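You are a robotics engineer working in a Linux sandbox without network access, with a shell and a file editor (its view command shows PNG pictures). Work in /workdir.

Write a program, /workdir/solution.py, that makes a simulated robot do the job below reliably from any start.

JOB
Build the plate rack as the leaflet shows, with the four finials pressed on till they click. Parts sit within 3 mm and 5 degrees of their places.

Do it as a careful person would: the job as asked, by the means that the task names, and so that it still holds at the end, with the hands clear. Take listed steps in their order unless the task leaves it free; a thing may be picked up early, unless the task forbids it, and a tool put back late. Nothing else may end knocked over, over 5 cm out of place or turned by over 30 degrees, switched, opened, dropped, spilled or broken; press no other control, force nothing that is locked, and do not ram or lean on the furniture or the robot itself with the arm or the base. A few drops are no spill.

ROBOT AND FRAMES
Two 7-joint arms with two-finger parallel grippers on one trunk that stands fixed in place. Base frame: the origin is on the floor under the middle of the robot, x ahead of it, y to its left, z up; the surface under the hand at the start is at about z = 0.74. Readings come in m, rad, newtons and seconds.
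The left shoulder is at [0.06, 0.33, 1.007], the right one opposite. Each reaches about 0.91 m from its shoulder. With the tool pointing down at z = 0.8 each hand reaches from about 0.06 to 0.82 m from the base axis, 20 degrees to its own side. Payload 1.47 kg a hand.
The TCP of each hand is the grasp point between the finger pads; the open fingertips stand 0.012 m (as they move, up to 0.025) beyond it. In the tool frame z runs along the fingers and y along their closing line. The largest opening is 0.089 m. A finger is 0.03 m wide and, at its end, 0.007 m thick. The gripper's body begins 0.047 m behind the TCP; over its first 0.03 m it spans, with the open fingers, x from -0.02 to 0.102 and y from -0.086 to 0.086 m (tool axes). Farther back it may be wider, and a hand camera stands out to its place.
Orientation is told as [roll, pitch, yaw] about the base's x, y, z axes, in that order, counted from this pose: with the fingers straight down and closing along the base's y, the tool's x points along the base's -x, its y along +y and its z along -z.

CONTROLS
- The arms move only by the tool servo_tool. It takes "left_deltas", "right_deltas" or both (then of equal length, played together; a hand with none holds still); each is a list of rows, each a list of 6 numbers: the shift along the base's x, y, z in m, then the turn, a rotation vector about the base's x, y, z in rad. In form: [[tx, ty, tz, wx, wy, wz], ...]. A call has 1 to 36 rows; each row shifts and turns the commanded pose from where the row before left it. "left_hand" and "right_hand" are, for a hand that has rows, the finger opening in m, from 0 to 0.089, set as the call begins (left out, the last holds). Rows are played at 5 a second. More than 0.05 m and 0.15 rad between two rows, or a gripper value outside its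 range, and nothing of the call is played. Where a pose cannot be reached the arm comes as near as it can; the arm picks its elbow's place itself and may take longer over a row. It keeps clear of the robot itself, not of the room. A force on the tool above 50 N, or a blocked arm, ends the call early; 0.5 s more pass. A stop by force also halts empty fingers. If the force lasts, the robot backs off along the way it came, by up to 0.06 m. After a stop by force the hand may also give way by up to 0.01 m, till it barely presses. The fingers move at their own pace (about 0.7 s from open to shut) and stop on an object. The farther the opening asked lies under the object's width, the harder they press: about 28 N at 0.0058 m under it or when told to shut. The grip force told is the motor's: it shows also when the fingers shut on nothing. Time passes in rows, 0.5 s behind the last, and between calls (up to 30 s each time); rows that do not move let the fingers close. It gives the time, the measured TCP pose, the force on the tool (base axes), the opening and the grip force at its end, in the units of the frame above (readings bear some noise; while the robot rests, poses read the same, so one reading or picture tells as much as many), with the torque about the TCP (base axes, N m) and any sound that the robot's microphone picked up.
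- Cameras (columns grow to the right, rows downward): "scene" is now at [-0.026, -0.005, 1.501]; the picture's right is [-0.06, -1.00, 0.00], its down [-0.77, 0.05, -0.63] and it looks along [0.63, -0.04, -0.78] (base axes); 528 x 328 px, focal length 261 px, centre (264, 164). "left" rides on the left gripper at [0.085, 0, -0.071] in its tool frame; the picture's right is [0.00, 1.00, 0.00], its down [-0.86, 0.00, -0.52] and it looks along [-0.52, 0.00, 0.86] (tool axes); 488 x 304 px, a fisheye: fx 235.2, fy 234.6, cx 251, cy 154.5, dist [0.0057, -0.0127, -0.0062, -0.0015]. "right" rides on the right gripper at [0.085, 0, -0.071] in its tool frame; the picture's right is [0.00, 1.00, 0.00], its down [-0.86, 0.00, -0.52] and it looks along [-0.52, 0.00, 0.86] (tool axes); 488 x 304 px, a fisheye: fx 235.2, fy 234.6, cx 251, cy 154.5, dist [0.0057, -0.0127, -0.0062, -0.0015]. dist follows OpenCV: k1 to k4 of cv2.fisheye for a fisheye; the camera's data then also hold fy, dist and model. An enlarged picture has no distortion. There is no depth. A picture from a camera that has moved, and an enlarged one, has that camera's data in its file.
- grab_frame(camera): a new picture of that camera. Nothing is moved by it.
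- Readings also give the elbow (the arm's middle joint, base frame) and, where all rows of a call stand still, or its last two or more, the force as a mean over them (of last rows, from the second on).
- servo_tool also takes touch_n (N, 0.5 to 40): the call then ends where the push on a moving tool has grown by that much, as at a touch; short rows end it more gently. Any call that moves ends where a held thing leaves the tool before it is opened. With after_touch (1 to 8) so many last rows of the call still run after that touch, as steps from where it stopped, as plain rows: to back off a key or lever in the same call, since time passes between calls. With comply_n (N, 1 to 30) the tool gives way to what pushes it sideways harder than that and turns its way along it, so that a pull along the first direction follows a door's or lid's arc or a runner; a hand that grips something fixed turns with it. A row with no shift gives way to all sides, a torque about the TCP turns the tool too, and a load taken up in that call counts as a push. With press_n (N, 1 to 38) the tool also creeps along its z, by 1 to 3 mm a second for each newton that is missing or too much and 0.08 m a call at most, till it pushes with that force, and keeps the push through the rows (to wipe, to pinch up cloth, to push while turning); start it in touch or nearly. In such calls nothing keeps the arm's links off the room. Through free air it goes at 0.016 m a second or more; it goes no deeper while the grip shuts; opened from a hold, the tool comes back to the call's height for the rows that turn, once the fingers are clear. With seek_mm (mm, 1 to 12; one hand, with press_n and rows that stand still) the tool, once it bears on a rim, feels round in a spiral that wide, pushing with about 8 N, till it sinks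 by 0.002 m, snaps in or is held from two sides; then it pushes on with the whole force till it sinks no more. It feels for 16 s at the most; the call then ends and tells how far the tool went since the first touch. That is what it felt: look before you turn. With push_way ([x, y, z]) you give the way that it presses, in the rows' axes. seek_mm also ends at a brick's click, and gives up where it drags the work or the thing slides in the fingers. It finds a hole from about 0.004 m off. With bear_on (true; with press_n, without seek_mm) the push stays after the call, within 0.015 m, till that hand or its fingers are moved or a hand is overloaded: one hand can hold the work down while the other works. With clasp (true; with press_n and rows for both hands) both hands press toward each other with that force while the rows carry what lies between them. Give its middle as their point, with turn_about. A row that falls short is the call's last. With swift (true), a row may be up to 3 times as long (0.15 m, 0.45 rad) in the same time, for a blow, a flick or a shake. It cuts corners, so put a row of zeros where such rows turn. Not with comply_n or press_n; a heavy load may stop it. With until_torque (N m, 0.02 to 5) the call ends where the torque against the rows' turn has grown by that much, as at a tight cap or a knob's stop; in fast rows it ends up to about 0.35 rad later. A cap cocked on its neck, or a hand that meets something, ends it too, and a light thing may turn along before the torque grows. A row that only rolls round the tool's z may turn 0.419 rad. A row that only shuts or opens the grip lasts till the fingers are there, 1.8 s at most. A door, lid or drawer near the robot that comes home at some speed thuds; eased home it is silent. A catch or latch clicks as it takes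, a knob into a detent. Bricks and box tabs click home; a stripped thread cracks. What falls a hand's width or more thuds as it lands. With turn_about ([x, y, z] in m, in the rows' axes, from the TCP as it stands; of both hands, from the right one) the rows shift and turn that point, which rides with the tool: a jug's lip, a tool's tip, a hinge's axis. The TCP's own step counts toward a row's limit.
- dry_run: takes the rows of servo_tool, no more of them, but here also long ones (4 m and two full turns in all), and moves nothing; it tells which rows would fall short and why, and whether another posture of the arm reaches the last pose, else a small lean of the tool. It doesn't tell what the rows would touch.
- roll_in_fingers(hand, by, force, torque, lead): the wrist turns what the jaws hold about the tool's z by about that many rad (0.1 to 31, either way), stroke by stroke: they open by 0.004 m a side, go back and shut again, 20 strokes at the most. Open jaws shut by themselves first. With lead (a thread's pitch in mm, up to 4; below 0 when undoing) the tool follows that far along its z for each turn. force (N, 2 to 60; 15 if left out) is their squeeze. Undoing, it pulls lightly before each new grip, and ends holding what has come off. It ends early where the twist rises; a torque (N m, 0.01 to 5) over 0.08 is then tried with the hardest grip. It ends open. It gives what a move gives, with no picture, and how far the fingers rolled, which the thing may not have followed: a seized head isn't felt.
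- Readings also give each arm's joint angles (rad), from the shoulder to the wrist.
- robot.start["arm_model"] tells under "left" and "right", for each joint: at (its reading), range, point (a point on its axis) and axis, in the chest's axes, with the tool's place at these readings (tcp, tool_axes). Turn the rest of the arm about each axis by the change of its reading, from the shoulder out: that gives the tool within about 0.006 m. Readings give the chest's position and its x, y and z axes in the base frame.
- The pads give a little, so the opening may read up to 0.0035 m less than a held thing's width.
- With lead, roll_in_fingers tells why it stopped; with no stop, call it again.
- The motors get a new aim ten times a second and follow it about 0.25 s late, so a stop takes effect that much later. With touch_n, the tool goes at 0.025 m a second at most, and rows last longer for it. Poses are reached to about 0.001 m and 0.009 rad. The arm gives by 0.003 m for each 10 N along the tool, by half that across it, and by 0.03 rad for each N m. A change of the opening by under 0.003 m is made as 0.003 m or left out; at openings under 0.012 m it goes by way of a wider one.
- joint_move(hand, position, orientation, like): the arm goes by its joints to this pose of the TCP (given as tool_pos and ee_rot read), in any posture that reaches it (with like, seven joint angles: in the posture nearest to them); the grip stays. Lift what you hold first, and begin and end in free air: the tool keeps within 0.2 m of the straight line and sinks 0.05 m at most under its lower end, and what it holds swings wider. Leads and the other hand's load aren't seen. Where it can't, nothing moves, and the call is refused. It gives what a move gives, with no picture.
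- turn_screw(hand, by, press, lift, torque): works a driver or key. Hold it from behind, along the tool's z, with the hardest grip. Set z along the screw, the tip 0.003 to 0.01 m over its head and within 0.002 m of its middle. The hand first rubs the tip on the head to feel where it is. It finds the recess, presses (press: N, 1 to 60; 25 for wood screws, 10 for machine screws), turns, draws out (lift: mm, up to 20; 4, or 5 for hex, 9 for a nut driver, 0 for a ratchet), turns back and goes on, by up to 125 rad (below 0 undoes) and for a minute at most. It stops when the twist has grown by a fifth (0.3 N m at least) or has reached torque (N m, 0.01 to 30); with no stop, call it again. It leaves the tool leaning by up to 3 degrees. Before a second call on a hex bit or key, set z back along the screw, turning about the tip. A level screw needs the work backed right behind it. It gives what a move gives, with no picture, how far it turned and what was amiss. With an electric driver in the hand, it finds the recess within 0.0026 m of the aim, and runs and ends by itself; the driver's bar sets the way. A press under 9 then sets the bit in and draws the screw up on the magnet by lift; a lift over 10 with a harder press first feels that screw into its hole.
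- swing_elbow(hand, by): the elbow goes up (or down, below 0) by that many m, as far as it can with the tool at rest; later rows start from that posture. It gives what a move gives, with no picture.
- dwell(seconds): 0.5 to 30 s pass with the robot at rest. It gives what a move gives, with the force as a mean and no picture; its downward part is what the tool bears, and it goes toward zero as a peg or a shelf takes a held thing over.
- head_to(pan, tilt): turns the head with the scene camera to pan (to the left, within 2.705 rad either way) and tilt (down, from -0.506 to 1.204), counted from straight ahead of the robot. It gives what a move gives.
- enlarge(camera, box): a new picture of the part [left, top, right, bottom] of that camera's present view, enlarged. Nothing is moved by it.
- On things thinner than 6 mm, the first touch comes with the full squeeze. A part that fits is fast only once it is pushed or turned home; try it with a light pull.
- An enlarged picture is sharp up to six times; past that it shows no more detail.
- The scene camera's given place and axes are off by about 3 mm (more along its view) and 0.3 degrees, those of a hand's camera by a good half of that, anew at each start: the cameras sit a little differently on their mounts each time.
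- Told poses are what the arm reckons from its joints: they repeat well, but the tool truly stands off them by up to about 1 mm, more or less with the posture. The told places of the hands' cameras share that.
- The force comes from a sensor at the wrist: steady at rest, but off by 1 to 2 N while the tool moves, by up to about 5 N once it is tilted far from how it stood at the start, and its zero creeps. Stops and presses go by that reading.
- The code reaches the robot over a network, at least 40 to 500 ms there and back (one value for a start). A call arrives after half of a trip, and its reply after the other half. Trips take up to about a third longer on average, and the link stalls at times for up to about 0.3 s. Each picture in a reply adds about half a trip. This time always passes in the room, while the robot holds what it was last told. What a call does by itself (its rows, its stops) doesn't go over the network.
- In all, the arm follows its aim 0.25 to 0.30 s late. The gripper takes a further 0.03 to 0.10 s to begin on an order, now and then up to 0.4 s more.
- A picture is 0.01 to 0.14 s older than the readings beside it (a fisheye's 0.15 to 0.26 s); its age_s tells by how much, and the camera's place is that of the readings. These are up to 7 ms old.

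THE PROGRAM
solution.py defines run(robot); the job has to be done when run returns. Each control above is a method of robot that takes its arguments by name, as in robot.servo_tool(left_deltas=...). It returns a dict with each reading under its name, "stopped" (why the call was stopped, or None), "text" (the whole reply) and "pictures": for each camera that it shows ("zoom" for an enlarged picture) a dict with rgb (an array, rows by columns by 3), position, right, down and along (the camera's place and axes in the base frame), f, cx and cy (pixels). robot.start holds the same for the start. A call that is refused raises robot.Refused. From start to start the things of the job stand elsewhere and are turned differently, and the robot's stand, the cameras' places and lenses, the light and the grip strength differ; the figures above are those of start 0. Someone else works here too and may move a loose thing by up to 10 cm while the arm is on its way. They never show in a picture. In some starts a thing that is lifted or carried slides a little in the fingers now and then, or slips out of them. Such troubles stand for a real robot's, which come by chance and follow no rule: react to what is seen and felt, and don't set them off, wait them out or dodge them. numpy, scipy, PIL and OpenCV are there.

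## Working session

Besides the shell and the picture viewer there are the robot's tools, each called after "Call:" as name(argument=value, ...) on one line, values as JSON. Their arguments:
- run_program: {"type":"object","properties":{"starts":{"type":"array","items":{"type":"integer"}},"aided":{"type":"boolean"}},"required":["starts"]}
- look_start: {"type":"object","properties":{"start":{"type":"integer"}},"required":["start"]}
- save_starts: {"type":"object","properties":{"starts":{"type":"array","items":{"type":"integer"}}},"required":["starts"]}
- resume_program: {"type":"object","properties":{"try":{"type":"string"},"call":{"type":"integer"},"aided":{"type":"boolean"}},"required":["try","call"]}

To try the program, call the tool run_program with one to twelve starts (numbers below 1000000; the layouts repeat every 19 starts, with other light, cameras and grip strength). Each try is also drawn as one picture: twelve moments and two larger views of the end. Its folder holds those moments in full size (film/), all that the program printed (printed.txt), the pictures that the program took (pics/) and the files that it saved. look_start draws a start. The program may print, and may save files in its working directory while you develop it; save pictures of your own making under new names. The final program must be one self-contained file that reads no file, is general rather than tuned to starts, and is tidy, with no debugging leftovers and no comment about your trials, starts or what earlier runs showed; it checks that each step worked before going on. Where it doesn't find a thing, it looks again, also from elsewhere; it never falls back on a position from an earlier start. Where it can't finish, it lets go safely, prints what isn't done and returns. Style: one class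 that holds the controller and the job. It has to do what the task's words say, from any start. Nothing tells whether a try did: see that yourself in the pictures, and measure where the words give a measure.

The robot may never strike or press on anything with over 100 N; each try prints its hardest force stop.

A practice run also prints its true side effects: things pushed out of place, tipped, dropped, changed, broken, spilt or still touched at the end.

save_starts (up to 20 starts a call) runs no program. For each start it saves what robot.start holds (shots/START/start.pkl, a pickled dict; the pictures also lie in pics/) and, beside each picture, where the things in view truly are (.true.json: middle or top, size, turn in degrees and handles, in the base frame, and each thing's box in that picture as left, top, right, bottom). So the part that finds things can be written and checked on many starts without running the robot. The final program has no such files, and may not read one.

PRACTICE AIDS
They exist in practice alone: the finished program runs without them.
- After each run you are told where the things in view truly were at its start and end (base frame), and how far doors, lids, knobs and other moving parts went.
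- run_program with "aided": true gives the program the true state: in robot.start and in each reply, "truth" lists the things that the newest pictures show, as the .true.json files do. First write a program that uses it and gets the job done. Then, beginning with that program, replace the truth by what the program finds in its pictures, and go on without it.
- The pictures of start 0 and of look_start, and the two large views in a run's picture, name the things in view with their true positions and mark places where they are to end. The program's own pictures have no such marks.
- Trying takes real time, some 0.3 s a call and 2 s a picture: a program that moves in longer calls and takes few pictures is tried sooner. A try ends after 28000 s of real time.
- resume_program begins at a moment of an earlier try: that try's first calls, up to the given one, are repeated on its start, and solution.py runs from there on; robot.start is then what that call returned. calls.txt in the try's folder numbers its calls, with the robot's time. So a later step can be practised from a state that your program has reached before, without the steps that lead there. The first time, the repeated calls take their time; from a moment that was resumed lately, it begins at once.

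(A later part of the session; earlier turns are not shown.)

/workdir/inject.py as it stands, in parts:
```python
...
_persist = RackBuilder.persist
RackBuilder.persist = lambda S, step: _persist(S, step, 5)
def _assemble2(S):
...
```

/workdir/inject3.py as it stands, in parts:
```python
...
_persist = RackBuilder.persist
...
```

```bash
cd /workdir && cat inject3.py && cat src/z_dev.py && cat build.py && df -h /workdir | tail -1 && du -sh runs
```

```text
_align, _assemble = RackBuilder.align, RackBuilder.assemble
def _align2(S):
    part = S.held
    if not hasattr(S, '_rng'):
        S._rng = r = np.random.default_rng(int(S.lens['scene']['rgb'].sum()) % 100000)
        a, b = r.permutation(7)[:2]
        S._todo = {('dowel', a): 'in', ('dowel', b): r.choice(['far', 'near', 'in']), ('finial', r.integers(4)): 'near'}
        if r.random() < 0.4: S._todo['post', 3] = r.choice(['far', 'near'])
    how = S._todo.pop((part.kind, len(S.all_of(part.kind, state='built'))), None)
    r = S._rng
    for _ in range(3000 * bool(how)):
        spot = {'in': (r.uniform(-.08, .08), r.uniform(-.015, .015), 0.03), 'far': (r.uniform(-.2, .3), r.uniform(-.28, -.13), 0.008),
                'near': (r.uniform(-.22, .22), r.uniform(-.14, .14), 0.008)}[how]
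        a = r.uniform(0, 6.28)
        lean = 1.0 if part.kind == 'finial' else 0.2
        f = pose(apply(S.base.pose, spot), turn([lean * np.cos(a), lean * np.sin(a), 0]) @ turn(r.uniform(0, 6.28) * UP))
        f = raised(f, S.table + spot[2] - lowest(part.kind, f))
        tool = f @ inverse(part.grip)
        g = S.gap(S.part_skin(part.kind, f), skip=[part])
        if 0.004 < g < (0.03 if how == 'near' else 1) and S.can_reach(part.hand, tool) and S.clearance(part.hand, tool, part.width + 0.014, [part]) > 0.003:
            S.use(part.hand)
            try: way = S.route(part.hand, tool)
            except RuntimeError: continue
            S.move(part.hand, *[(p, 0.03) for p in way], rest=2)
            S.held = None; S.forget(part)
            _say(f'INJECT {how} {_f(part)}')
            S.move(part.hand, grip=part.width + 0.014, rest=3)
            S.move(part.hand, (S.drawn_in(part.hand, raised(tool, 0.03)), 0.01))
            raise RuntimeError(f'INJ {how} {part.kind}')
    return _align(S)
RackBuilder.align = _align2
_persist = RackBuilder.persist
RackBuilder.persist = lambda S, step: _persist(S, step, 4)
def _assemble2(S):
    for _ in range(2):
        try: return _assemble(S)
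        except RuntimeError as e:
            kind = next(k for k in SLOTS if S.open_slots(k)); print('GAVE UP', kind, e); _say('GAVEUP')
            if kind in ('post', 'rail') or S.held: return
            S.recover()
            rest = [p for p in S.all_of(kind) if p.state != 'built']
            if len(S.all_of(kind)) == len(SLOTS[kind]): S.forget(max(rest, key=off_kilter))
            SLOTS[kind].remove(S.open_slots(kind)[-1])
RackBuilder.assemble = _assemble2


# ---- development tracing (not part of the final program)
import time as _time, traceback as _tb, os as _os, pickle as _pk
np.set_printoptions(precision=4, suppress=True, linewidth=200)
_log = open('trace.txt', 'w', buffering=1)
_depth = [0]; _PICKLE = True
_npic = [0]
def _f(a):
    if isinstance(a, SimpleNamespace):
        if hasattr(a, 'kind'): return f"{a.kind}@{_f(a.pose)}"
        if hasattr(a, 'take'): return f"plan({a.hand} c={a.cost:.2f} o={a.opening:.3f} w={a.width:.3f} take={_f(a.take)})"
        return 'ns'
    if isinstance(a, np.ndarray) and a.shape == (4, 4):
        p = ' '.join(f'{x:.4f}' for x in a[:3, 3])
        if a[2, 2] < -0.05: return f"[{p} h{np.degrees(heading_of(a)):.1f} t{np.degrees(np.arctan2(a[2,0],-a[2,2])):.1f}]"
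        return f"[{p} y{np.degrees(yaw_of(a)):.1f} l{np.degrees(lean_of(a)):.1f}]"
    if isinstance(a, (float, np.floating)): return f'{a:.4f}'
    if isinstance(a, (tuple, list)): return '(' + ','.join(map(_f, a)) + ')'
    return str(a) if isinstance(a, (str, int, np.ndarray, type(None))) else type(a).__name__
def _say(s): _log.write('  ' * _depth[0] + s + '\n')
def _trace(name):
    old = getattr(RackBuilder, name)
    def new(self, *a, **k):
        _say(f"{name} {' '.join(map(_f, a))} t={self.now['time']:.0f}")
        if name in ("add_part", "recover") and _depth[0] == 0 and _PICKLE:
            _pk.dump({k: v for k, v in self.__dict__.items() if k not in ('robot', 'skins')}, open(f'st{_ncall[0]:03d}.pkl', 'wb'))
        _depth[0] += 1
        try: r = old(self, *a, **k)
        finally: _depth[0] -= 1
        if r is not None: _say(f'  ={_f(r)}')
        if name in ('survey', 'calibrate'):
            _say('  things ' + ' '.join(_f(t) for t in self.things if t.state == 'loose' or t.kind in ('base', 'holder')))
        if name == 'calibrate': _say(f"  table {self.table:.4f} mounts { {c: (m * 1000).round(1).tolist() for c, m in self.mount.items()} }")
        return r
    setattr(RackBuilder, name, new)
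for _n in _TRACE:
    if hasattr(RackBuilder, _n): _trace(_n)
_call = RackBuilder.call
_ncall = [0]
def _call2(self, control, **k):
    r = _call(self, control, **k)
    h = 'left' if 'left_deltas' in k else 'right' if 'right_deltas' in k else None
    if h:
        extra = [l for l in r['text'].split('\n') if any(w in l for w in ('reach', 'click', 'thud', 'ound'))]
        _say(f"#{_ncall[0]} {h[0]} n{len(k[h + '_deltas'])} {'T%.1f' % k['touch_n'] if 'touch_n' in k else ''} {_f(self.tool(h))} F{self.force(h)} o{self.opening(h)} j{np.round(self.now[h + '_joint angles'][:5], 1).tolist()} {(r['stopped'] or '').replace('stopped in row','STOP').replace(' hand): the force on the tool changed by as much as was asked','touch').split(';')[0]} {' '.join(extra)[:200]}")
    return r
RackBuilder.call = _call2
_fit = RackBuilder.fit
def _fit2(self, views, groups, *a, **k):
    ms = _fit(self, views, groups, *a, **k)
    tag = ''
    if len(views) <= 3:
        ims = []
        for v in views:
            im = np.clip(v.rgb, 0, 255).astype(np.uint8).copy()
            for m in ms:
                if m.view is v:
                    for u, ok in zip(project(v, apply(m.group.frame, m.local))[0], m.trust * (abs(m.miss) < 1.2)):
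                        cv2.circle(im, (int(u[0] * 16), int(u[1] * 16)), 14, (0, 0, 255) if ok > 0.5 else (255, 0, 0), -1, cv2.LINE_AA, 4)
            ims.append(np.pad(im, ((0, 488 - im.shape[0]), (0, 0), (0, 0))))
        _npic[0] += 1; tag = f'ov{_npic[0]:03d}'
        cv2.imwrite(tag + '.jpg', np.hstack(ims)[..., ::-1], [cv2.IMWRITE_JPEG_QUALITY, 88])
    _say(f"fit {tag} " + ' | '.join(f"{g.things[0].kind} q{g.quality:.2f} n{g.count} d{(untwist(inverse(g.start) @ g.frame) * 1000).round(1)}" for g in groups))
    return ms
RackBuilder.fit = _fit2
_stray = RackBuilder.find_stray
def _stray2(self, views, *a):
    if _PICKLE:
        vs = [SimpleNamespace(**{**vars(v), 'maps': {}, 'rgb': np.clip(v.rgb + .5, 0, 255).astype(np.uint8)}) for v in views]
        _pk.dump((vs, a, _seen, {k: v for k, v in self.__dict__.items() if k not in ('robot', 'skins', 'top', 'lens', 'now', 'bare')}), open(f'fs{_ncall[0]:04d}.pkl', 'wb'))
    return _stray(self, views, *a)
RackBuilder.find_stray = _stray2
_seen = []
_words = set()
def _truth(t):
    m = np.array(t.get('centre') or (0, 0, 0), float)
    if not any(n == t.get('name') and length(m - p) < 0.003 and abs(t['tilt'] - a) < 2 for n, p, a in _seen):
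        _seen.append((t.get('name'), m, t['tilt']))
        _say(f"TRUTH {t['name'].split()[-1]} {m} y{t['yaw']:.0f} t{t['tilt']} {t['foot_top_z']}")
class _Robot:
    def __init__(s, r): s._r = r; s.start = r.start; s.Refused = r.Refused
    def __getattr__(s, n):
        f = getattr(s._r, n)
        def g(**k):
            _ncall[0] += 1
            r = f(**k)
            for i, t in enumerate(r.get('truth') or []):
                _truth(t)
            for l in r.get('text', '').split('\n'):
                if 'heard' in l: _say('SOUND ' + l)
                w = l.split(':')[0]
                if w not in _words and len(w) < 40: _words.add(w); _say('WORD ' + l[:150])
            return r
        return g
_run = run
def run(robot):
    t = _time.time()
    try: _run(_Robot(robot))
    except Exception:
        _say(_tb.format_exc()); print(_tb.format_exc()[-160:])
    print('real', round(_time.time() - t), 'cpu', round(_time.process_time()), 'MB', __import__('resource').getrusage(0).ru_maxrss // 1024)
_print = print
def print(*a):
    s = ' '.join(map(str, a)); _say('PRINT ' + s); _print(s.replace('Trouble: ', '')[:160])
import sys
s=''.join(open(f'src/{n}.py').read() for n in ('a_head','b_ctrl','c_fit','d_find','d_stray','e_plan','f_job'))
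if len(sys.argv)>1:
    s+="\n_TRACE='survey calibrate make_room choose_site slide_base pick set_down shift_aside put_away dig_out poke lay_flat nudge nudge_way align insert add_part recover check_part check_seat tamp press_home sway_of find_seated finish straighten settle inspect scout hunt find_stray'.split()\n"+open('src/z_dev.py').read()
    for f in sys.argv[2:]: s+=open(f).read()
open('solution.py','w').write(s)
compile(s,'solution.py','exec')
/dev/vda        252G   21G   62G  25% /
19G	runs
```

```bash
cd /workdir && cat src/f_job.py | sed -n 1,330p
```

```text
    # ------------------------------------------------------------------ getting ready

    def vantage(self, hand, point, off, away=0.28, least_tilt=0.1):
        """A tool pose from which the hand's camera looks at a point, or None."""
        for tilt in np.arange(least_tilt, 1.2, 0.1):
            tool = pose((0, 0, 0), tool_axes(bearing(hand, pose(point)) + off, tilt))
            eye = tool @ self.eye[hand]
            tool[:3, 3] = point - away * eye[:3, 2] - eye[:3, 3]
            if self.can_reach(hand, tool) and self.clearance(hand, tool, 0.089) > 0.025:
                return tool
        return None

    def calibrate(self):
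        """Measures how the three cameras sit, from views of the base out of several directions."""
        base = self.base
        views = [self.look_at('scene', [base])]
        found = self.group([base], (0.004, 0.004, FIXED, FIXED, FIXED, 0.02))
        matches = self.fit(views, [found])
        for hand in ('right', 'left'):
            for offs in ((-1.0, -0.7, -0.4), (0.0,), (1.0, 0.7, 0.4)):
                tools = (self.vantage(hand, apply(base.pose, 0.022 * UP), off) for off in offs)
                tool = next((tool for tool in tools if tool is not None), None)
                if tool is None:
                    continue
                self.travel(hand, tool, grip=0.089)
                view = self.look_at(hand, [base])
                found = self.group([base], (0.005, 0.005, 0.003, 0.005, 0.005, 0.01))
                seen = self.fit([view], [found])
                if found.quality < 0.6 or length(base.pose[:3, 3] - found.start[:3, 3]) > 0.015:
                    base.pose = found.start
                    raise RuntimeError('the base is not where it was seen')
                self.learn_colours(view)
                matches += seen
        base.pose = upright((*base.pose[:2, 3], TABLE), yaw_of(base.pose))
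        found = self.group([base], (0.02, 0.02, 0.002, FIXED, FIXED, 0.05))
        mounts = dict(self.mount)
        for match in matches:
            match.group, match.trust = found, match.trust * (abs(match.miss) < 1.2) * 0.02
            match.view.pose = match.view.told @ twist(mounts[match.view.camera])
        for _ in range(4):
            self.adjust(matches, [found], mounts, MOUNT_DOUBT, np.inf)
        self.mount = mounts
        self.things = [base]
        self.table = base.pose[2, 3]

    def learn_colours(self, view):
        """Notes how the table and the base's wood look to a hand's camera."""
        tints = self.tints(view.rgb)
        spots = [(x, y, 0.022) for x in PITCHES for y in (-0.02, 0, 0.02)]
        wood = np.median(sample(tints, project(view, apply(self.base.pose, [spots]))[0])[0], 0)
        lit = tints[tints[..., 2] > wood[2] - 1.0]
        table = np.median(lit[lit[:, 0] < np.percentile(lit[:, 0], 15) + 0.03], 0)
        self.palette.setdefault(view.camera, [table, wood[0] - table[0]])

    def make_room(self):
        """Slides the base to where both hands reach it, after clearing its way."""
        self.take_stock()
        self.site = self.choose_site()
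        for part in self.all_of(*SLOTS, state='loose'):
            if self.in_the_way(part, part.pose, 0.018) or (
                    part.kind == 'finial' and not self.usable(part, part.pose)):
                self.shift_aside(part)
        shift = self.site[:3, 3] - self.base.pose[:3, 3]
        if length(shift) > 0.005:
            self.slide_base(shift)
        if length(self.site[:2, 3] - self.base.pose[:2, 3]) > 0.025:
            raise RuntimeError('the base did not slide to its site')
        self.site = self.base.pose

    def slide_base(self, shift):
        """Hooks the fingertips into the base's holes and tows it along the table."""
        stand, was = self.tow_pose(shift), self.base.pose
        if stand is None:
            raise RuntimeError('no hand gets at the base')
        hand, hooked = stand
        self.travel(hand, raised(hooked, 0.05), grip=TOW_OPENING)
        views = [self.look_at(camera, [self.base], 0.02) for camera in (hand, 'scene')]
        if not self.refit(views, self.rack_group(0.004)):
            raise RuntimeError('the base is not where it was seen')
        hooked = self.base.pose @ inverse(was) @ hooked
        self.glide(hand, raised(hooked, 0.02), pace=0.012)
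        if self.feel(hand, (raised(hooked, -0.004), 0.002), force=3.0) > 0.0075:
            raise RuntimeError('the fingers missed the holes of the base')
        self.move(hand, (raised(self.aim[hand], -0.001), 0.002))
        start = self.aim[hand]
        goal = pose(shift * (1 + 0.003 / length(shift))) @ start
        for _ in range(3):
            if self.feel(hand, (goal, 0.005), force=14.0) < 0.008:
                break
        moved = (self.tool(hand)[:3, 3] - start[:3, 3]) * (1, 1, 0)
        self.shift_group(self.rack_group(), np.r_[self.base.pose[:3, :3].T @ moved, 0, 0, 0])
        self.ease(hand)
        self.move(hand, (raised(self.aim[hand], 0.012), 0.004))
        self.glide(hand, self.drawn_in(hand, raised(self.aim[hand], 0.05)), pace=0.012)
        views = [self.look_at(camera, [self.base], 0.02) for camera in (hand, 'scene')]
        if not self.refit(views, self.rack_group(0.006)):
            raise RuntimeError('the base did not follow the fingers')

    # ------------------------------------------------------------------ handling parts

    def pick(self, part, goal, plan, aside=False):
        """Checks a part from close by, takes it and lifts it."""
        for _ in range(3):
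            hand, planned = plan.hand, self.levelled(part) @ plan.take
            self.travel(hand, raised(planned, 0.05), grip=plan.opening)
            self.check_part(hand, part)
            take = self.levelled(part) @ plan.take
            if apart(planned, take) < 0.006 and self.clearance(hand, take, plan.opening, [part]) > 0:
                break
            plan = self.plan(part, goal, aside)
            if plan is None:
                raise RuntimeError(f'a {part.kind} cannot be taken where it lies')
        else:
            raise RuntimeError(f'a {part.kind} does not hold still')
        self.move(hand, (raised(take, 0.04), 0.01))
        if self.feel(hand, (raised(take, 0.006), 0.005), (take, 0.002), force=3.5) > 0.003:
            self.shunned.append((hand, take))
            part.margin = 0.004
            raise RuntimeError(f'the fingers met something on their way to a {part.kind}')
        if self.now['stopped']:
            self.move(hand, (raised(self.aim[hand], 0.0015), 0.002))
        self.set_grip(hand, 0.0)
        if abs(self.opening(hand) - plan.width) > 0.005:
            self.set_grip(hand, plan.opening)
            self.forget(part)
            raise RuntimeError(f'the fingers did not close on a {part.kind}')
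        # Of the part's equivalent frames, the model keeps the one that is to meet the goal.
        part.pose, part.hand, part.width, part.slot = take @ plan.hold, hand, plan.width, None
        self.held, part.state, part.grip = part, 'held', self.centred(part, hand)
        part.margin = 0.0
        self.glide(hand, raised(self.aim[hand], 0.035), pace=0.012)

    def check_part(self, hand, part):
        """Measures a loose part from above."""
        views = [self.look_at(hand, [part], 0.03)]
        if part.kind in BOARDS or off_kilter(part):
            views.append(self.look_at('scene', [part], 0.03))
        if self.refit(views, self.loose_group(part)) is False:
            self.forget(part)
            raise RuntimeError(f'a {part.kind} is not where it was seen')

    def centred(self, part, hand):
        """A part's pose in the tool's frame once the jaws have closed on it."""
        grip = inverse(self.tool(hand)) @ part.pose
        axis = grip[:3, 0 if part.kind in BOARDS else 2]
        square = Rotation.align_vectors([axis * (1, 0, 1)], [axis])[0].as_matrix()
        pads = pose(fingertip(part.width) * UP)
        grip = pads @ pose(rotation=square) @ inverse(pads) @ grip
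        return pose((0, -solids(part.kind, grip)[0][0][1, 3], 0)) @ grip

    def set_down(self, spot):
        """Leaves the held part on the table and takes the hand off it."""
        part, hand = self.held, self.held.hand
        self.travel(hand, raised(spot @ inverse(part.grip), 0.025))
        self.measure_hold(SURE_HOLD, SLID_HOLD)
        down = spot @ inverse(part.grip)
        self.travel(hand, raised(down, 0.02))
        self.feel(hand, (raised(down, 0.008), 0.005), (raised(down, -0.006), 0.002), force=2.5)
        self.let_go(hand, part.width + 0.01)
        part.pose = spot
        part.pose = self.levelled(part)
        back = self.aim[hand] @ pose(-0.025 * UP)
        self.glide(hand, back, self.drawn_in(hand, raised(back, 0.03)), pace=0.012)
        self.check_part(hand, part)

    def shift_aside(self, part, shun=None):
        """Moves a part to a free place from which it can be used. Returns if there was a way."""
        if self.any_take(part):
            for spot in self.free_spots(part, shun):
                plan = self.plan(part, spot, aside=True)
                if plan and self.usable(part, spot):
                    self.pick(part, spot, plan, aside=True)
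                    self.set_down(spot)
                    return True
        return False

    def put_away(self):
        """Leaves the held part on the nearest free place that its grip allows."""
        part = self.held
        grip = SimpleNamespace(pose=inverse(part.grip), width=part.width)
        for spot in self.free_spots(part):
            give = self.stance(part.hand, part, raised(spot, 0.005), grip, 0.03)
            if give:
                part.grip = inverse(give[1]) @ raised(spot, 0.005)
                return self.set_down(spot)
        raise RuntimeError(f'there is no free place for the {part.kind}')

    def dig_out(self, part):
        """Frees a part that no hand can take: moves a loose thing from beside it, or pushes it out."""
        known = self.things
        others = [thing for thing in known if thing.state in ('loose', 'stored') and thing is not part]
        self.things = [thing for thing in known if not any(thing is other for other in others)]
        take = self.any_take(part)
        self.things = known

        def clear(points, margin):
            gaps = [min(distance(points, solid).min() for solid in solids(other.kind, other.pose))
                    for other in others]
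            return any(gaps[k] < margin and self.shift_aside(others[k], centre_of(part))
                       for k in np.argsort(gaps)[:4])

        if take and clear(np.concatenate([apply(raised(take[1], h), self.hand_skin(take[2])[0])
                                          for h in (0, 0.03)]), 0.01):
            return
        if self.is_on_rack(part) and self.poke(part):
            return
        if not self.nudge(part) and not clear(self.part_skin(part.kind, part.pose), 0.07):
            raise RuntimeError(f'no hand gets at a {part.kind}')

    def poke(self, part):
        """Pushes a part inside the rack with a spare dowel. Returns if there was a way."""
        spares = self.all_of('dowel', state='loose') + self.all_of('dowel', state='stored')
        for spare in (spare for spare in spares if spare is not part and not off_kilter(spare)):
            goal = raised(self.base.pose, 0.025)
            plan = self.plan(spare, goal, aside=True)
            if plan:
                self.pick(spare, goal, plan, aside=True)
                moved = self.nudge(part)
                self.put_away()
                return moved
        return False

    def nudge(self, part):
        """Pushes a part toward the open with the probe. Returns if there was a way."""
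        way = self.nudge_way(part)
        if way:
            hand, tool, sink, stroke = way
            self.travel(hand, raised(tool, 0.012), grip=0.0)
            self.feel(hand, (raised(tool, -sink), 0.002), force=5.0)
            left = self.feel(hand, (pose(stroke) @ self.aim[hand], 0.005), force=7.0)
            self.move(hand, (pose(0.006 * (UP - unit(stroke))) @ self.aim[hand], 0.003))
            part.pose = pose(stroke - left * unit(stroke)) @ part.pose
            self.withdraw()
            self.forget(part)
        return way is not None

    def place_of(self, part):
        return self.base.pose @ pose(part.slot)

    def seating(self):
        """The tool pose that has the held part in its place."""
        return self.place_of(self.held) @ inverse(self.held.grip)

    def measure_hold(self, *doubts):
        """Fits the held part and the rack in the same pictures. Returns if both were found."""
        part, hand = self.held, self.held.hand
        if part.kind in BOARDS:
            close = self.look_at(hand, [part])
        else:
            close = self.look(hand, corners((part.pose, np.array([0.06, 0.06, 0.001]), True)))
        views = [close, self.look_at('scene', self.rack() + [part], 0.0)]
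        pads = self.tool(hand) @ pose((fingertip(part.width) - 0.005) * UP)
        for slide, swing, doubt, need in doubts:
            poses = [(thing, thing.pose) for thing in self.things]
            rack = self.rack_group(doubt)
            hold = self.group([part], (slide, 0.0004, slide, 0.004, swing, 0.004), pads)
            self.fit(views, [rack, hold])
            if (rack.quality > 0.5 or rack.count < 40) and (hold.quality >= need or hold.count < 12):
                part.grip = inverse(self.tool(hand)) @ part.pose
                return True
            for thing, frame in poses:
                thing.pose = frame
        return False

    def showing_pose(self, over):
        """A tool pose near another, at which the held part's foot is seen against the bare table."""
        part, hand = self.held, self.held.hand
        for away in (0.05, 0.07, 0.1, 0.14, 0.19):
            tools = [pose(away * turn(angle * UP)[:, 0]) @ over for angle in np.arange(12) * np.pi / 6]
            for tool in sorted(tools, key=lambda tool: apart(tool, self.aim[hand])):
                foot, eye = (tool @ part.grip)[:3, 3], (tool @ self.eye[hand])[:3, 3]
                sight = foot + np.linspace(0, 0.2, 20)[:, None] * unit(foot - eye)
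                if (self.can_reach(hand, tool) and self.gap(sight, skip=[part]) > 0.015
                        and self.clearance(hand, tool, part.width, [part]) > 0.01):
                    return tool
        return over

    def align(self):
        """Holds the part just over its slot. Returns the tool pose that seats it."""
        part, hand = self.held, self.held.hand
        above = ENTRY[part.kind] + 0.009

        def over(extra):
            if not reachable(hand, raised(self.seating(), above)):
                raise RuntimeError(f'the hand cannot hold the {part.kind} over its place')
            return raised(self.seating(), above + extra)

        def measure(*doubts):
            if not self.measure_hold(*doubts):
                raise RuntimeError(f'the {part.kind} in the hand and the rack cannot be made out')

        # A dowel's foot does not show against the rail, so its hold is measured beside the rack.
        for _ in range(4 * (part.kind == 'dowel')):
            self.travel(hand, self.showing_pose(over(0.005)))
            measure(SHOWN_HOLD, SLID_HOLD)
            if lean_of(part.pose) < 0.03:
                break
        self.travel(hand, over(0.005))
        for _ in range(5):
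            measure(*(KNOWN_HOLDS if part.kind == 'dowel' else (SURE_HOLD, SLID_HOLD)))
            level = self.tool(hand)[2, 3] - self.seating()[2, 3]
            off = untwist(inverse(self.tool(hand)) @ raised(self.seating(), level))
            if length(off[:3]) > 0.008 or length(off[3:]) > 0.06:
                self.travel(hand, over(0.005))
                continue
            self.glide(hand, over(0.0), pace=0.01)
            if length(off[:3]) < 0.004 and length(off[3:]) < 0.03:
                way = self.place_of(part)[:3, 3] - part.pose[:3, 3]
                return pose(self.tool(hand)[:3, 3] + way, self.seating()[:3, :3])
        raise RuntimeError(f'the {part.kind} does not come to rest over its place')

    def insert(self, slot):
        """Lowers the held part into its slot, lets it go there and presses it home."""
        part, hand = self.held, self.held.hand
        part.slot = slot
        for _ in range(4):
            seated = self.align()
            over = self.aim[hand]
            lifts = np.arange(0, ENTRY[part.kind], 0.0005)
            early = next((lift for lift in lifts
                          if self.clearance(hand, raised(seated, lift), part.width, [part]) > 0.0012), None)
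            if early is None:
                raise RuntimeError(f'the fingers are in the way of the {part.kind}')
            if self.lower(seated, early):
                break
            self.glide(hand, over, pace=0.008)
        else:
            raise RuntimeError(f'the {part.kind} does not go into its place')
        self.let_go(hand, part.width + 0.009)
```

```bash
cd /workdir && cat src/f_job.py | sed -n 331,640p
```

```text
        proud = (ENTRY['dowel'] - 0.003) * (part.kind == 'dowel')
        part.pose, part.state = raised(self.place_of(part), proud), 'started'
        # The hand rises until the fingers could shut over the part.
        for lift in np.arange(0.025, 0.2, 0.005):
            clear = self.drawn_in(hand, raised(self.aim[hand], lift))
            if self.clearance(hand, clear, 0.0) > 0.006:
                break
        self.move(hand, (raised(self.aim[hand], 0.008), 0.004), (clear, 0.015))
        if part.kind == 'dowel' or (part.kind == 'finial' and not self.clicked):
            self.press_home(part)
        self.check_seat(part)

    def height_of(self, part):
        """How far the highest end of a part stands over its place."""
        place = self.place_of(part)
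        ends = [(x, 0, 0) for x in (PITCHES[0], PITCHES[-1])] if part.kind in BOARDS else [(0, 0, 0)]
        return abs(apply(part.pose, ends)[:, 2] - place[2, 3]).max()

    def check_seat(self, part):
        """Counts a part as built if the pictures show it in its place."""
        views = [self.look_at(camera, [part], 0.04) for camera in (self.working, 'scene')]
        self.refit(views, self.rack_group(0.001))
        doubt = FIXED if part.kind == 'dowel' else 0.003
        if self.refit(views, self.seat_group(part, doubt), 0.4) is False or self.height_of(part) > 0.003:
            raise RuntimeError(f'the {part.kind} does not sit in its place')
        part.pose, part.state = self.place_of(part), 'built'

    def finish(self, part):
        """Looks again at a part whose seating went wrong, and presses it home if it is in its slot."""
        views = self.scout(centre_of(part), 0.17 if part.kind in BOARDS else 0.1)
        doubt = 0.015 if part.kind == 'dowel' else 0.005
        if not self.refit(views, self.seat_group(part, doubt), 0.6):
            return self.forget(part)
        if part.kind in BOARDS and self.height_of(part) > 0.003:
            part.state = 'loose'
            return None
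        if part.kind in TURNED:
            part.drag = 30.0
            self.press_home(part)
        part.pose, part.state = self.place_of(part), 'built'
        return None

    def press_home(self, part):
        """Presses a turned part into its place. A dowel pauses on its way, to be steered."""
        for leave in (0.055, 0.019):
            if part.kind == 'dowel' and self.height_of(part) > leave + 0.006:
                self.tamp(part, leave)
        for _ in range(4):
            self.tamp(part)
            short = part.pose[2, 3] - self.place_of(part)[2, 3]
            if short < 0.0025 or (part.kind == 'finial' and self.clicked):
                return
            if part.kind != 'dowel' or not 0.009 < short < 0.018:
                break
            part.drag = min(part.drag + 5, 30)
            self.straighten(part)
        raise RuntimeError(f'the {part.kind} does not go down')

    def sway_of(self, part):
        """How far the top of a dowel that hangs in the rail stands off the axis of its holes."""
        views = [self.look_at(camera, [part], 0.04) for camera in (self.working, 'scene')]
        self.refit(views, self.rack_group(0.001))
        hinge, hanging = raised(self.place_of(part), 0.107), part.pose
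        self.refit(views, self.group([part], (0.0003, 0.0003, 0.002, 0.03, 0.03, FIXED), hinge), 0.55)
        lean, part.pose = axis_of(part) * (1, 1, 0), hanging
        sway = lean * (self.height_of(part) + 0.008)
        return sway * (0.0005 < length(sway) < 0.004)

    def straighten(self, part):
        """Pinches a dowel's top from two sides, so that its foot swings over the base's hole."""
        for spin in (-2, 2):
            tools = ((hand, twins('dowel', part.pose, bearing(hand, part.pose))[spin] @ grip.pose)
                     for grip in grips('dowel') if grip.usual for hand in SIDE)
            for hand, tool in tools:
                if reachable(hand, raised(tool, 0.03)) and self.clearance(hand, tool, 0.02, [part]) > 0:
                    self.travel(hand, raised(tool, 0.03), grip=0.02)
                    self.feel(hand, (tool, 0.004), force=3.0)
                    self.set_grip(hand, 0.0)
                    self.set_grip(hand, 0.02)
                    self.glide(hand, raised(tool, 0.03), pace=0.01)
                    break

    def lower(self, seated, early):
        """Feels the held part onto the rack and pushes it down. Returns if it has gone in."""
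        part, hand = self.held, self.held.hand
        entry, free = ENTRY[part.kind], self.force(hand)

        def depth():
            return seated[2, 3] + entry - self.tool(hand)[2, 3]

        legs = [(raised(seated, entry + 0.005), 0.004), (raised(seated, entry - 0.005), 0.002)]
        if part.kind in ('post', 'rail', 'strip'):
            legs += [(raised(seated, early + 0.004), 0.005), (raised(seated, early - 0.003), 0.002)]
        self.feel(hand, *legs, force=4.0)
        self.clicked = False
        if part.kind == 'finial':
            self.push(hand, raised(seated, -0.002), 17, free)
            self.ease(hand)
            return depth() > 0.002
        # Only a part that a light push has got into the mouth of its hole may be pushed hard.
        if depth() < 0.004:
            self.push(hand, raised(seated, entry - 0.005), 5, free)
        entered = depth() > (0.0013 if part.kind in TURNED else 0.004)
        if entered and part.kind == 'dowel':
            self.push(hand, raised(seated, entry - 0.013), 27, free)
            self.push(hand, raised(seated, early), 8, free, 0.024)
        elif entered and depth() < entry - early - 0.002:
            self.push(hand, raised(seated, early), 16, free)
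        self.ease(hand)
        # A dowel that has entered is never drawn back, for it would lift the rail.
        return entered if part.kind == 'dowel' else depth() > entry - early - 0.003

    def push(self, hand, goal, force, free, stride=0.005):
        """Pushes straight down to a goal, till it clicks or needs more than that force."""
        sunk = 0.0
        for _ in range(36):
            tool, load = self.tool(hand), self.force(hand) - free
            left = tool[2, 3] - goal[2, 3]
            if left < 0.0008 or load[2] > force or self.clicked:
                return
            # The arm gives sideways under load; this keeps the fingertips on their line.
            wanted = pose(0.0003 * load * (1, 1, 0)) @ raised(goal, left)
            straight = wanted @ inverse(tool) @ self.aim[hand]
            step = min(left + 0.0005, max(2 * sunk, 0.003), stride)
            if self.move(hand, (squared(raised(straight, -step)), max(0.002, step / 5))):
                return
            sunk = tool[2, 3] - self.tool(hand)[2, 3]

    def ease(self, hand):
        """Takes the push off the tool without moving it."""
        if length(self.tool(hand)[:3, 3] - self.aim[hand][:3, 3]) > 0.002:
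            self.move(hand, (self.tool(hand), 0.004))

    def tamp(self, part, leave=0.0):
        """Presses on a part's top with the shut fingers until it is that much over its place."""
        place = self.place_of(part)
        top = apply(place, (TURNED[part.kind][-1, 1] + leave) * UP)
        proud = max(part.pose[2, 3] - place[2, 3] - leave, 0.0)
        ways = sorted(itertools.product(SIDE, (0, 0.1, 0.2, 0.35, 0.5, 0.65), (0, -0.6, 0.6)),
                      key=lambda way: way[1] + 0.6 * (way[0] != self.working))
        for hand, tilt, off in ways:
            axes = tool_axes(bearing(hand, place) + off, tilt)
            edge = -0.0135 if tilt and part.kind == 'dowel' else 0.0
            down = pose(top - axes @ (edge, 0, fingertip(0)), axes)
            over = raised(down, proud + 0.006)
            if (self.can_reach(hand, over) and stretch(hand, over) < 0.62
                    and self.clearance(hand, raised(down, 0.004), 0.0, [part]) > 0.002):
                break
        else:
            raise RuntimeError(f'no hand can press on the {part.kind}')
        self.travel(hand, over, grip=0.0)
        sway = self.sway_of(part) if part.kind == 'dowel' and proud + leave < 0.08 else np.zeros(3)
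        free, self.clicked = self.force(hand), False
        self.feel(hand, (down, 0.004), force=3.0)
        down = raised(self.tool(hand), down[2, 3] - self.tool(hand)[2, 3])
        limit = 40 if leave else part.drag + 10
        # The fingers take the top along once it slides under them.
        if sway.any():
            self.push(hand, raised(self.tool(hand), -0.0018), limit, free)
        self.push(hand, pose(-sway) @ raised(down, -0.002 * (not leave)), limit, free, 0.012 if leave else 0.005)
        if leave:
            part.drag = np.clip(self.force(hand)[2] - free[2], 10, 30)
        short = self.tool(hand)[2, 3] - down[2, 3]
        self.ease(hand)
        self.move(hand, (raised(down, 0.012 + short), 0.006))
        part.pose = raised(self.place_of(part), leave + short)

    # ------------------------------------------------------------------ the job

    def open_slots(self, kind):
        filled = [part.slot for part in self.all_of(kind, state='built')]
        return [slot for slot in SLOTS[kind] if slot not in filled]

    def best_way(self, part):
        """The cheapest plan that takes a part, as it lies, to an open slot: (plan, slot) or None."""
        askew = abs(roll_of(part.pose)) > 0.2 if part.kind in BOARDS else off_kilter(part)
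        if askew and part.kind not in ('post', 'dowel'):
            return None
        slots = sorted(self.open_slots(part.kind), key=lambda slot: (slot[1], slot[0]))
        ways = ((self.plan(part, self.base.pose @ pose(slot)), slot) for slot in slots)
        ways = (way for way in ways if way[0])
        return min(ways, key=lambda way: way[0].cost, default=None) if part.kind == 'finial' else next(ways, None)

    def is_on_rack(self, part):
        points = self.part_skin(part.kind, part.pose) * (1, 1, 0) + self.table * UP
        return distance(points, solids('base', self.base.pose)[0]).min() < 0.002

    def add_part(self, kind):
        """Takes the handiest part of a kind to an open slot, or does what that needs first."""
        if self.held is not None:
            return self.insert(self.held.slot)
        self.take_stock()
        for part in self.all_of(*SLOTS, state='started'):
            return self.finish(part)
        if length(self.site[:2, 3] - self.base.pose[:2, 3]) > 0.025:
            return self.make_room()
        self.site = self.base.pose

        def rank(part):
            if kind in ('post', 'dowel'):
                return not self.is_on_rack(part), part.state == 'stored', part.pose[:2, 3] @ (1, 0.2)
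            way = self.best_way(part)
            return not self.is_on_rack(part), way[0].cost if way else np.inf

        parts = sorted((part for part in self.all_of(kind) if part.state != 'built'), key=rank)
        if not parts:
            self.lost.discard(kind)
            raise RuntimeError(f'a {kind} is nowhere to be seen')
        for part in parts:
            way = self.best_way(part)
            if way:
                self.pick(part, self.base.pose @ pose(way[1]), way[0])
                return self.insert(way[1])
            if self.shift_aside(part):
                return None
            if self.is_on_rack(part):
                break
        return self.dig_out(parts[0])

    def withdraw(self):
        """Frees the working hand and takes it up, over anything that may stand about unseen."""
        hand = self.working
        if hand is None:
            return
        self.aim[hand] = self.tool(hand)
        if self.held is None and 0.003 < self.opening(hand) < 0.03:
            self.set_grip(hand, self.opening(hand) + 0.004)
        high = self.drawn_in(hand, raised(self.aim[hand], max(self.table + HEADROOM - self.aim[hand][2, 3], 0.03)))
        try:
            way = self.route(hand, high)
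        except RuntimeError:
            back = self.aim[hand] @ pose(-0.1 * UP)
            self.feel(hand, (back, 0.005), (raised(back, high[2, 3] - back[2, 3]), 0.005), force=6.0)
        else:
            self.move(hand, *[(step, 0.012) for step in way], rest=2)
        self.aim[hand] = self.tool(hand)

    def recover(self):
        """Looks at the table anew after a failed step. A held part gets one more try."""
        self.withdraw()
        self.survey()
        if self.held is not None and (self.held.slot is None or self.unrest):
            self.put_away()

    def persist(self, step, tries=6):
        """Does a step; if it fails, recovers and does it again, in ever more varied ways."""
        for attempt in range(tries):
            self.unrest = 0.4 * max(0, attempt - 1)
            try:
                if attempt:
                    self.recover()
                return step()
            except self.troubles as trouble:
                print(f'Trouble: {trouble}.')
        raise RuntimeError('the same step failed again and again')

    def get_ready(self):
        if self.base is None:
            self.survey()
        self.calibrate()

    def assemble(self):
        for kind, slots in SLOTS.items():
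            for _ in range(2 * len(slots) + 16):
                if self.open_slots(kind):
                    self.persist(lambda: self.add_part(kind))
            if self.open_slots(kind):
                raise RuntimeError(f'a {kind} cannot be brought to its place')
        self.use(None)

    def lay_down(self):
        """Lowers a held part straight down until it rests, and lets go of it."""
        if self.held is not None:
            hand, start = self.held.hand, self.aim[self.held.hand]
            fall = lowest(self.held.kind, self.held.pose) - self.table
            self.feel(hand, (raised(start, -fall - 0.005), 0.005), force=3.0)
            self.let_go(hand, self.held.width + 0.01)
            self.move(hand, (start, 0.012))

    def give_up(self, trouble):
        """Tells what is left to do, and ends with empty hands at the sides."""
        left = ', '.join(f'{kind} x {len(self.open_slots(kind))}' for kind in SLOTS if self.open_slots(kind))
        print(f'The rack is not finished: {trouble}. Still to be fitted: {left or "nothing"}.')
        self.unrest = 1.0
        for step in (self.recover, self.lay_down, lambda: self.use(None)):
            try:
                step()
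            except self.troubles as more:
                print(f'Trouble: {more}.')

    def build(self):
        try:
            for hand in ('right', 'left'):
                self.unfold(hand)
            self.call('head_to', pan=0.0, tilt=0.87)
            self.call('dwell', seconds=0.5)
            for step in (self.get_ready, self.survey, self.make_room):
                self.persist(step)
            self.assemble()
            print('The rack is built.')
        except self.troubles as trouble:
            self.give_up(trouble)


def run(robot):
    RackBuilder(robot).build()
```

```bash
cd /workdir && cp -r src src_bak_ctx9 && python3 - <<'E'
s=open('inject3.py').read()
a=s.index("        a, b = r.permutation"); b=s.index("    how = S._todo")
s=s[:a]+"        S._todo = {('dowel', r.integers(7)): 'in'}\n"+s[b:]
s=s.replace("_persist(S, step, 4)","_persist(S, step, 5)")
open('inject4.py','w').write(s)
E
python3 build.py dev inject4.py; rm -rf runs/00* runs/01[0-7]*; df -h . | tail -1
```

```text
/dev/vda        252G   20G   62G  24% /
```

```bash
cd /workdir && cat src/d_stray.py
```

```text
    # ------------------------------------------------------------------ finding parts that fell

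    def expected(self, view):
        """What the model puts at each pixel: its depth, and the name of its colour."""
        size = np.array(view.rgb.shape[1::-1])
        pixels = np.stack(np.meshgrid(*map(np.arange, size)), -1)
        far = apply(view.pose, 2 * np.dstack([(pixels - view.centre) / view.f, np.ones(size[::-1])]))
        share, colour = np.zeros(size[::-1]), np.full(size[::-1], 'table', 'U6')
        bodies = [(solid, 'hand') for solid in view.screens]
        # The leaflet's print is masked, but not its foot, against which parts come to rest.
        bodies += [(solid, COLOUR[thing.kind]) for thing in self.things for solid in
                   solids(thing.kind, thing.pose @ pose(0.06 * UP * (thing.kind == 'leaflet')))]
        for solid, name in bodies:
            grow = {'hand': 0.003, 'paper': 0.02}.get(name, 0.001)
            ends = project(view, corners((solid[0], solid[1] + grow, False)))[0]
            ends = np.clip(ends, 0, size).astype(int)
            box = np.s_[ends[:, 1].min():ends[:, 1].max() + 2, ends[:, 0].min():ends[:, 0].max() + 2]
            nearness = crossing(far[box], view.pose[:3, 3], solid, grow)
            colour[box][nearness > share[box]] = name
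            share[box] = np.maximum(share[box], nearness)
        return 2 * (1 - share) * ~np.isin(colour, ('hand', 'paper')), colour

    def clues(self, view, kind):
        """The view with only those edges and colours that speak for an unknown part of a kind."""
        depth, colour = self.expected(view)
        edge = self.edge_points(view, self.things)
        along = edge.normals[:, ::-1] * (1, -1) * 16 * edge.unit[:, None]
        unknown = np.ones(depth.shape, np.uint8)
        cv2.polylines(unknown, np.stack([edge.pixels - along / 2, edge.pixels + along / 2], 1).astype(np.int32),
                      False, 0, 5)
        masks, own = self.colours(view.rgb, view.camera), COLOUR[kind]
        other = masks['table'] | masks['paper'] | masks['orange' if own == 'wood' else 'wood']
        hue = np.where(masks[own], np.where(colour == own, 0.2, 1.0), -1.0 * other)
        self.edge_maps(view, 1)
        return SimpleNamespace(pose=view.pose, f=view.f, centre=view.centre, depth=depth,
                               hue=blur(hue, 2), maps={0: view.maps[0] * unknown * (depth > 0)})

    @staticmethod
    def pixels_of(clue, points):
        """The rows and columns of points in a view, and which of them nothing hides."""
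        pixels, depth = project(clue, points)
        inside = np.clip(pixels + 0.5, 0, np.array(clue.depth.shape[::-1]) - 1)
        at = inside[..., 1].astype(int), inside[..., 0].astype(int)
        return at, (inside == pixels + 0.5).all(-1) & (depth < clue.depth[at] + 0.004)

    def likeness(self, clues, kind, middles, axes, blurred):
        """How well sticks with these middles and axes (length, width, thickness) suit the clues."""
        if kind in BOARDS:
            half = np.array(BOARDS[kind][0]) / 2
            along = np.linspace(-0.95, 0.95, 12) * half[0]
        else:
            along = np.linspace(-0.9, 0.9, 10) * middle_of(kind)[2]
            radius = np.interp(along + middle_of(kind)[2], *TURNED[kind].T[::-1])
        line = middles[:, None] + along[:, None] * axes[:, None, 0]
        height = line[..., 2] - self.table
        over_base = distance(middles * (1, 1, 0) + self.table * UP, solids('base', self.base.pose)[0]) < 0.01
        score = 40 * np.minimum(height.min(1) - 0.004, 0) - np.where(over_base, 0.7, 2) * height.mean(1)
        for clue in clues:
            side = np.cross(axes[:, 0], middles - clue.pose[:3, 3])
            side /= length(side)[:, None]
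            if kind in BOARDS:
                radius = (abs(np.einsum('nij,nj->ni', axes, side)) @ half)[:, None]
            normal = project(clue, middles + 0.001 * side)[0] - project(clue, middles)[0]
            direction = np.round(np.arctan2(normal[:, 1], normal[:, 0]) * 12 / np.pi).astype(int) % 12
            scale = clue.f / length(middles[0] - clue.pose[:3, 3])
            maps = self.edge_maps(clue, int(2 ** np.clip(np.round(np.log2(blurred * scale)), 0, 4)))
            edges = []
            for sign in (1, -1):
                at, shown = self.pixels_of(clue, line + sign * radius[..., None] * side[:, None])
                edges.append(maps[(direction[:, None], *at)] * shown / 255)
            at, shown = self.pixels_of(clue, line)
            merit = np.minimum(*edges) + np.mean(edges, 0) + clue.hue[at] - 0.5
            score += (merit * shown).mean(1) / len(clues)
        return score

    def stray_poses(self, clues, kind, spot, radius):
        """The likeliest poses of an unknown part of a kind that lies or stands near a spot."""
        points = self.random.uniform((-radius, -radius, 0.003), (radius, radius, 0.22), (360000, 3))
        points += (*spot[:2], self.table)
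        points = points[self.table_top[cell_of(points)]]
        promise = np.zeros(len(points))
        for clue in clues:
            at, shown = self.pixels_of(clue, points)
            promise += shown * (clue.hue + blur(clue.maps[0].max(0), 5) / 128 - 0.5)[at]
        seeds = np.repeat(points[np.argsort(-promise)[:3000]], 20, 0)
        lying = self.random.normal(size=seeds.shape)
        lying[:, 2] *= self.random.random(len(seeds)) ** 2
        ways = np.where(self.random.random((len(seeds), 1)) < 0.1, UP, lying / length(lying)[:, None])
        reach = half_length(kind)
        tries = np.c_[seeds + reach * ways * self.random.uniform(-1, 1, (len(seeds), 1)), ways,
                      self.random.normal(size=seeds.shape) * 0.3 + UP]
        if kind == 'dowel':
            # Wood on wood gives little promise, so the base's top is tried all over.
            flat = self.random.uniform(-1, 1, (30000, 6)) * (0.14, 0.07, 0, 1, 1, 0) + (0, 0, 0.0284, 0, 0, 0)
            tries = np.r_[tries, np.c_[apply(self.base.pose, flat[:, :3]), flat[:, 3:], tries[:30000, 6:]]]
        for blurred, keep in ((0.007, 600), (0.005, 300), (0.004, 150), (0.003, 80), (0.002, 40), (0.001, 40)):
            ways = tries[:, 3:6] / length(tries[:, 3:6])[:, None]
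            across = np.cross(tries[:, 6:], ways)
            across /= length(across)[:, None]
            axes = np.stack([ways, across, np.cross(ways, across)], 1)
            score = self.likeness(clues, kind, tries[:, :3], axes, blurred)
            order = np.argsort(-score)
            places = np.unique(np.round(tries[order, :3] / (3 * blurred)), axis=0, return_index=True)[1]
            best = order[np.sort(places)[:keep]]
            found = [(tries[k, :3], axes[k]) for k in best if score[k] > 0.1]
            parents = np.repeat(np.c_[tries[best, :3], ways[best], axes[best, 2]], 12000 // keep, 0)
            noise = self.random.normal(size=parents.shape) * np.repeat((0.6, 0.7 / reach, 100), 3)
            noise[:, :3] += 2 * self.random.normal(size=(len(noise), 1)) * parents[:, 3:6]
            tries = parents + blurred * noise * self.random.random((len(noise), 1))
        return found

    def has_its_colour(self, clues, part):
        """Whether the views show a part's material where it is thought to be."""
        reach = half_length(part.kind) * axis_of(part)
        line = centre_of(part) + np.linspace(-0.85, 0.85, 24)[:, None] * reach
        hues = []
        for clue in clues:
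            at, shown = self.pixels_of(clue, line)
            hues += list(clue.hue[at][shown])
        return sum(hue > 0.1 for hue in hues) > 0.4 * len(hues)

    def find_stray(self, views, kind, spot, radius, need):
        """An unknown part of a kind that at least two of the views show, or None."""
        tried, found, known = [], [], self.things
        clues = [self.clues(view, kind) for view in views]
        for middle, axes in self.stray_poses(clues, kind, spot, radius):
            if len(tried) == 3 or any(length(middle - other) < 0.02 for other in tried):
                continue
            tried.append(middle)
            if kind in BOARDS:
                turns = [axes.T @ turn([roll, 0, 0]) for roll in (0, -0.6, 0.6, np.pi / 2)]
                sigma = (0.006, 0.003, 0.003, 0.15, 0.02, 0.02)
            elif kind == 'finial':
                turns = [np.eye(3)] + [turn(yaw * UP) @ turn([0, np.pi / 2, 0])
                                       for yaw in np.arange(8) * np.pi / 4]
                sigma = (0.002, 0.002, 0.002, 0.15, 0.15, FIXED)
            else:
                turns = [axes[[1, 2, 0]].T @ turn([flip, 0, 0]) for flip in (0, np.pi)]
                sigma = (0.002, 0.002, 0.005, 0.03, 0.03, FIXED)
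            guesses = [[thing_at(kind, pose(middle, axes) @ pose(-middle_of(kind)))] for axes in turns]
            found.append(self.adopt(views, guesses, sigma, need, pose(middle_of(kind))))
            self.things = known
        found = [group for group in found if group and group.support >= 2
                 and self.has_its_colour(clues, group.things[0])
                 and lowest(kind, group.things[0].pose) > self.table - 0.008]
        return max(found, key=lambda group: group.quality).things[0] if found else None

    def settle(self, part, views):
        """Corrects the pose of a part that was found, by what it must be resting on."""
        kind = part.kind
        if part.pose[2, 2] < 0 and kind in REVERSIBLE:
            part.pose = part.pose @ flip_of(kind)
        if kind == 'finial' and lean_of(part.pose) < 0.6:
            part.pose = pose(centre_of(part) - middle_of(kind))
        if lowest(kind, part.pose) < self.table + 0.004:
            part.pose = raised(part.pose, self.table - lowest(kind, part.pose))
        if kind in ('post', 'dowel') and abs(axis_of(part)[2]) < 0.3:
            self.lay_flat(part, views)
        for slot in self.open_slots(kind):
            place = self.base.pose @ pose(slot)
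            off = apply(inverse(place), centre_of(part)) - middle_of(kind)
            if kind in BOARDS:
                skew = abs(wrap(yaw_of(part.pose) - yaw_of(place), np.pi))
                is_in = length(off[:2]) < 0.004 and off[2] < 0.002 and skew < 0.03
            else:
                depth = ENTRY[kind] + (0.003 if kind == 'dowel' else -0.003)
                is_in = length(off[:2]) < 0.008 and off[2] < depth
            if is_in and off[2] > -0.005 and lean_of(part.pose) < 0.08:
                part.pose, part.state, part.slot = raised(place, off[2]), 'started', slot

    def lay_flat(self, part, views):
        """Takes a nearly level peg to lie on the table or the base, if the views agree as well."""
        found, axis, middle = part.pose, axis_of(part), centre_of(part)
        free = self.loose_group(part)
        self.fit(views, [free], search=False)
        level = Rotation.align_vectors([axis * (1, 1, 0)], [axis])[0].as_matrix()
        flat = pose(middle, level) @ pose(-middle) @ found
        on_base = (abs(apply(inverse(self.base.pose), middle)[:2]) < (0.145, 0.072)).all()
        part.pose = raised(flat, self.table + 0.022 * on_base - lowest(part.kind, flat))
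        slid = self.group([part], (0.006, 0.006, FIXED, FIXED, FIXED, 0.08), pose(centre_of(part)))
        if not (self.refit(views, slid, 0.85 * free.quality) and self.fits(part, part.pose)):
            part.pose = found

    def scout(self, spot, radius):
        """Views of the ground round a spot: one by the head, and two from hands held high."""
        points = corners((pose(spot), np.array([radius, radius, 0.02]), True))
        self.use(None)
        views = [self.look('scene', points)]
        hands = sorted(SIDE, key=lambda hand: -length(spot - SHOULDER[hand]))
        along, across, _ = apply(inverse(self.base.pose), spot)
        caged = self.all_of('rail', state='built') and abs(along) < 0.145 and abs(across) < 0.04
        for off, hand in itertools.product((0, 0.9, -0.9), hands):
            point, tilt = spot, 0.1
            if caged:
                # The rails hide the base from all sides but straight above.
                shift = 0.06 * SIDE[hand] * np.sign(self.base.pose[1, 0])
                point, tilt = apply(self.base.pose, (along + shift, 0, 0.03)), 0.55
            tools = (self.vantage(hand, point, off, away, tilt) for away in np.arange(0.26, 0.6, 0.03))
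            tool = next((t for t in tools if t is not None and t[2, 3] > self.table + HEADROOM), None)
            if tool is not None and len(views) < 3:
                self.use(hand)
                self.move(hand, *[(step, 0.04) for step in self.route(hand, tool, 0.089)], grip=0.089, rest=3)
                self.aim[hand] = self.tool(hand)
                views.append(self.look(hand, points))
        self.refit(views, self.rack_group(), 0.6)
        return views

    def likely_spots(self, kind):
        """Where a part was last seen, stray patches of its colour, hidden places, then everywhere."""
        top = self.top
        spots = [self.last_seen[kind][:3, 3]] if kind in self.last_seen else []
        spots += [self.base.pose[:3, 3]] * bool(self.all_of('rail', state='built'))
        spots += [blob.mean(0) for blob in self.blobs(top, getattr(top, COLOUR[kind]), 0.0001, 0.02)][:3]
        spots += [self.along_sight(top, thing.pose[:3, 3] + 0.1 * UP, self.table)
                  for thing in self.all_of('holder', 'base')]
        spots += [(self.table_edge + x, y) for y in (0.18, -0.18, 0.52, -0.52) for x in (0.14, 0.48)]
        spots = np.array([(*spot[:2], self.table + 0.02) for spot in spots])
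        return [spot for k, spot in enumerate(spots) if k < 2 or (length(spots[:k] - spot) > 0.07).all()]

    def find_seated(self, views):
        """Looks for a dowel that has fallen right into its slot. Returns if there is one."""
        for slot in SLOTS['dowel']:
            if not any(part.slot == slot for part in self.all_of('dowel')):
                part = thing_at('dowel', self.base.pose @ pose(slot), 'started')
                self.things.append(part)
                group = self.seat_group(part, 0.005)
                if self.refit(views, group, 0.65) and group.support >= 2:
                    part.slot = slot
                    return True
                self.things.pop()
        return False

    def hunt(self, kind):
        """Searches the table for a missing part, and measures it. Returns if it was found."""
        for spot in self.likely_spots(kind):
            views = self.scout(spot, 0.2)
            if kind == 'dowel' and self.find_seated(views):
                return True
            part = self.find_stray(views, kind, spot, 0.25, 0.55)
            if part is not None:
                spot, radius = centre_of(part), 0.17 if kind in BOARDS else 0.04 + middle_of(kind)[2]
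                views = self.scout(spot, radius)
                part = self.find_stray(views, kind, spot, radius, 0.65)
            if part is not None:
                self.things.append(part)
                self.settle(part, views)
                return True
        return False

    def take_stock(self):
        """Hunts for the missing parts; one that is not found waits until its turn has come."""
        for kind, slots in SLOTS.items():
            while len(self.all_of(kind)) < len(slots) and kind not in self.lost:
                if not self.hunt(kind):
                    self.lost.add(kind)
```

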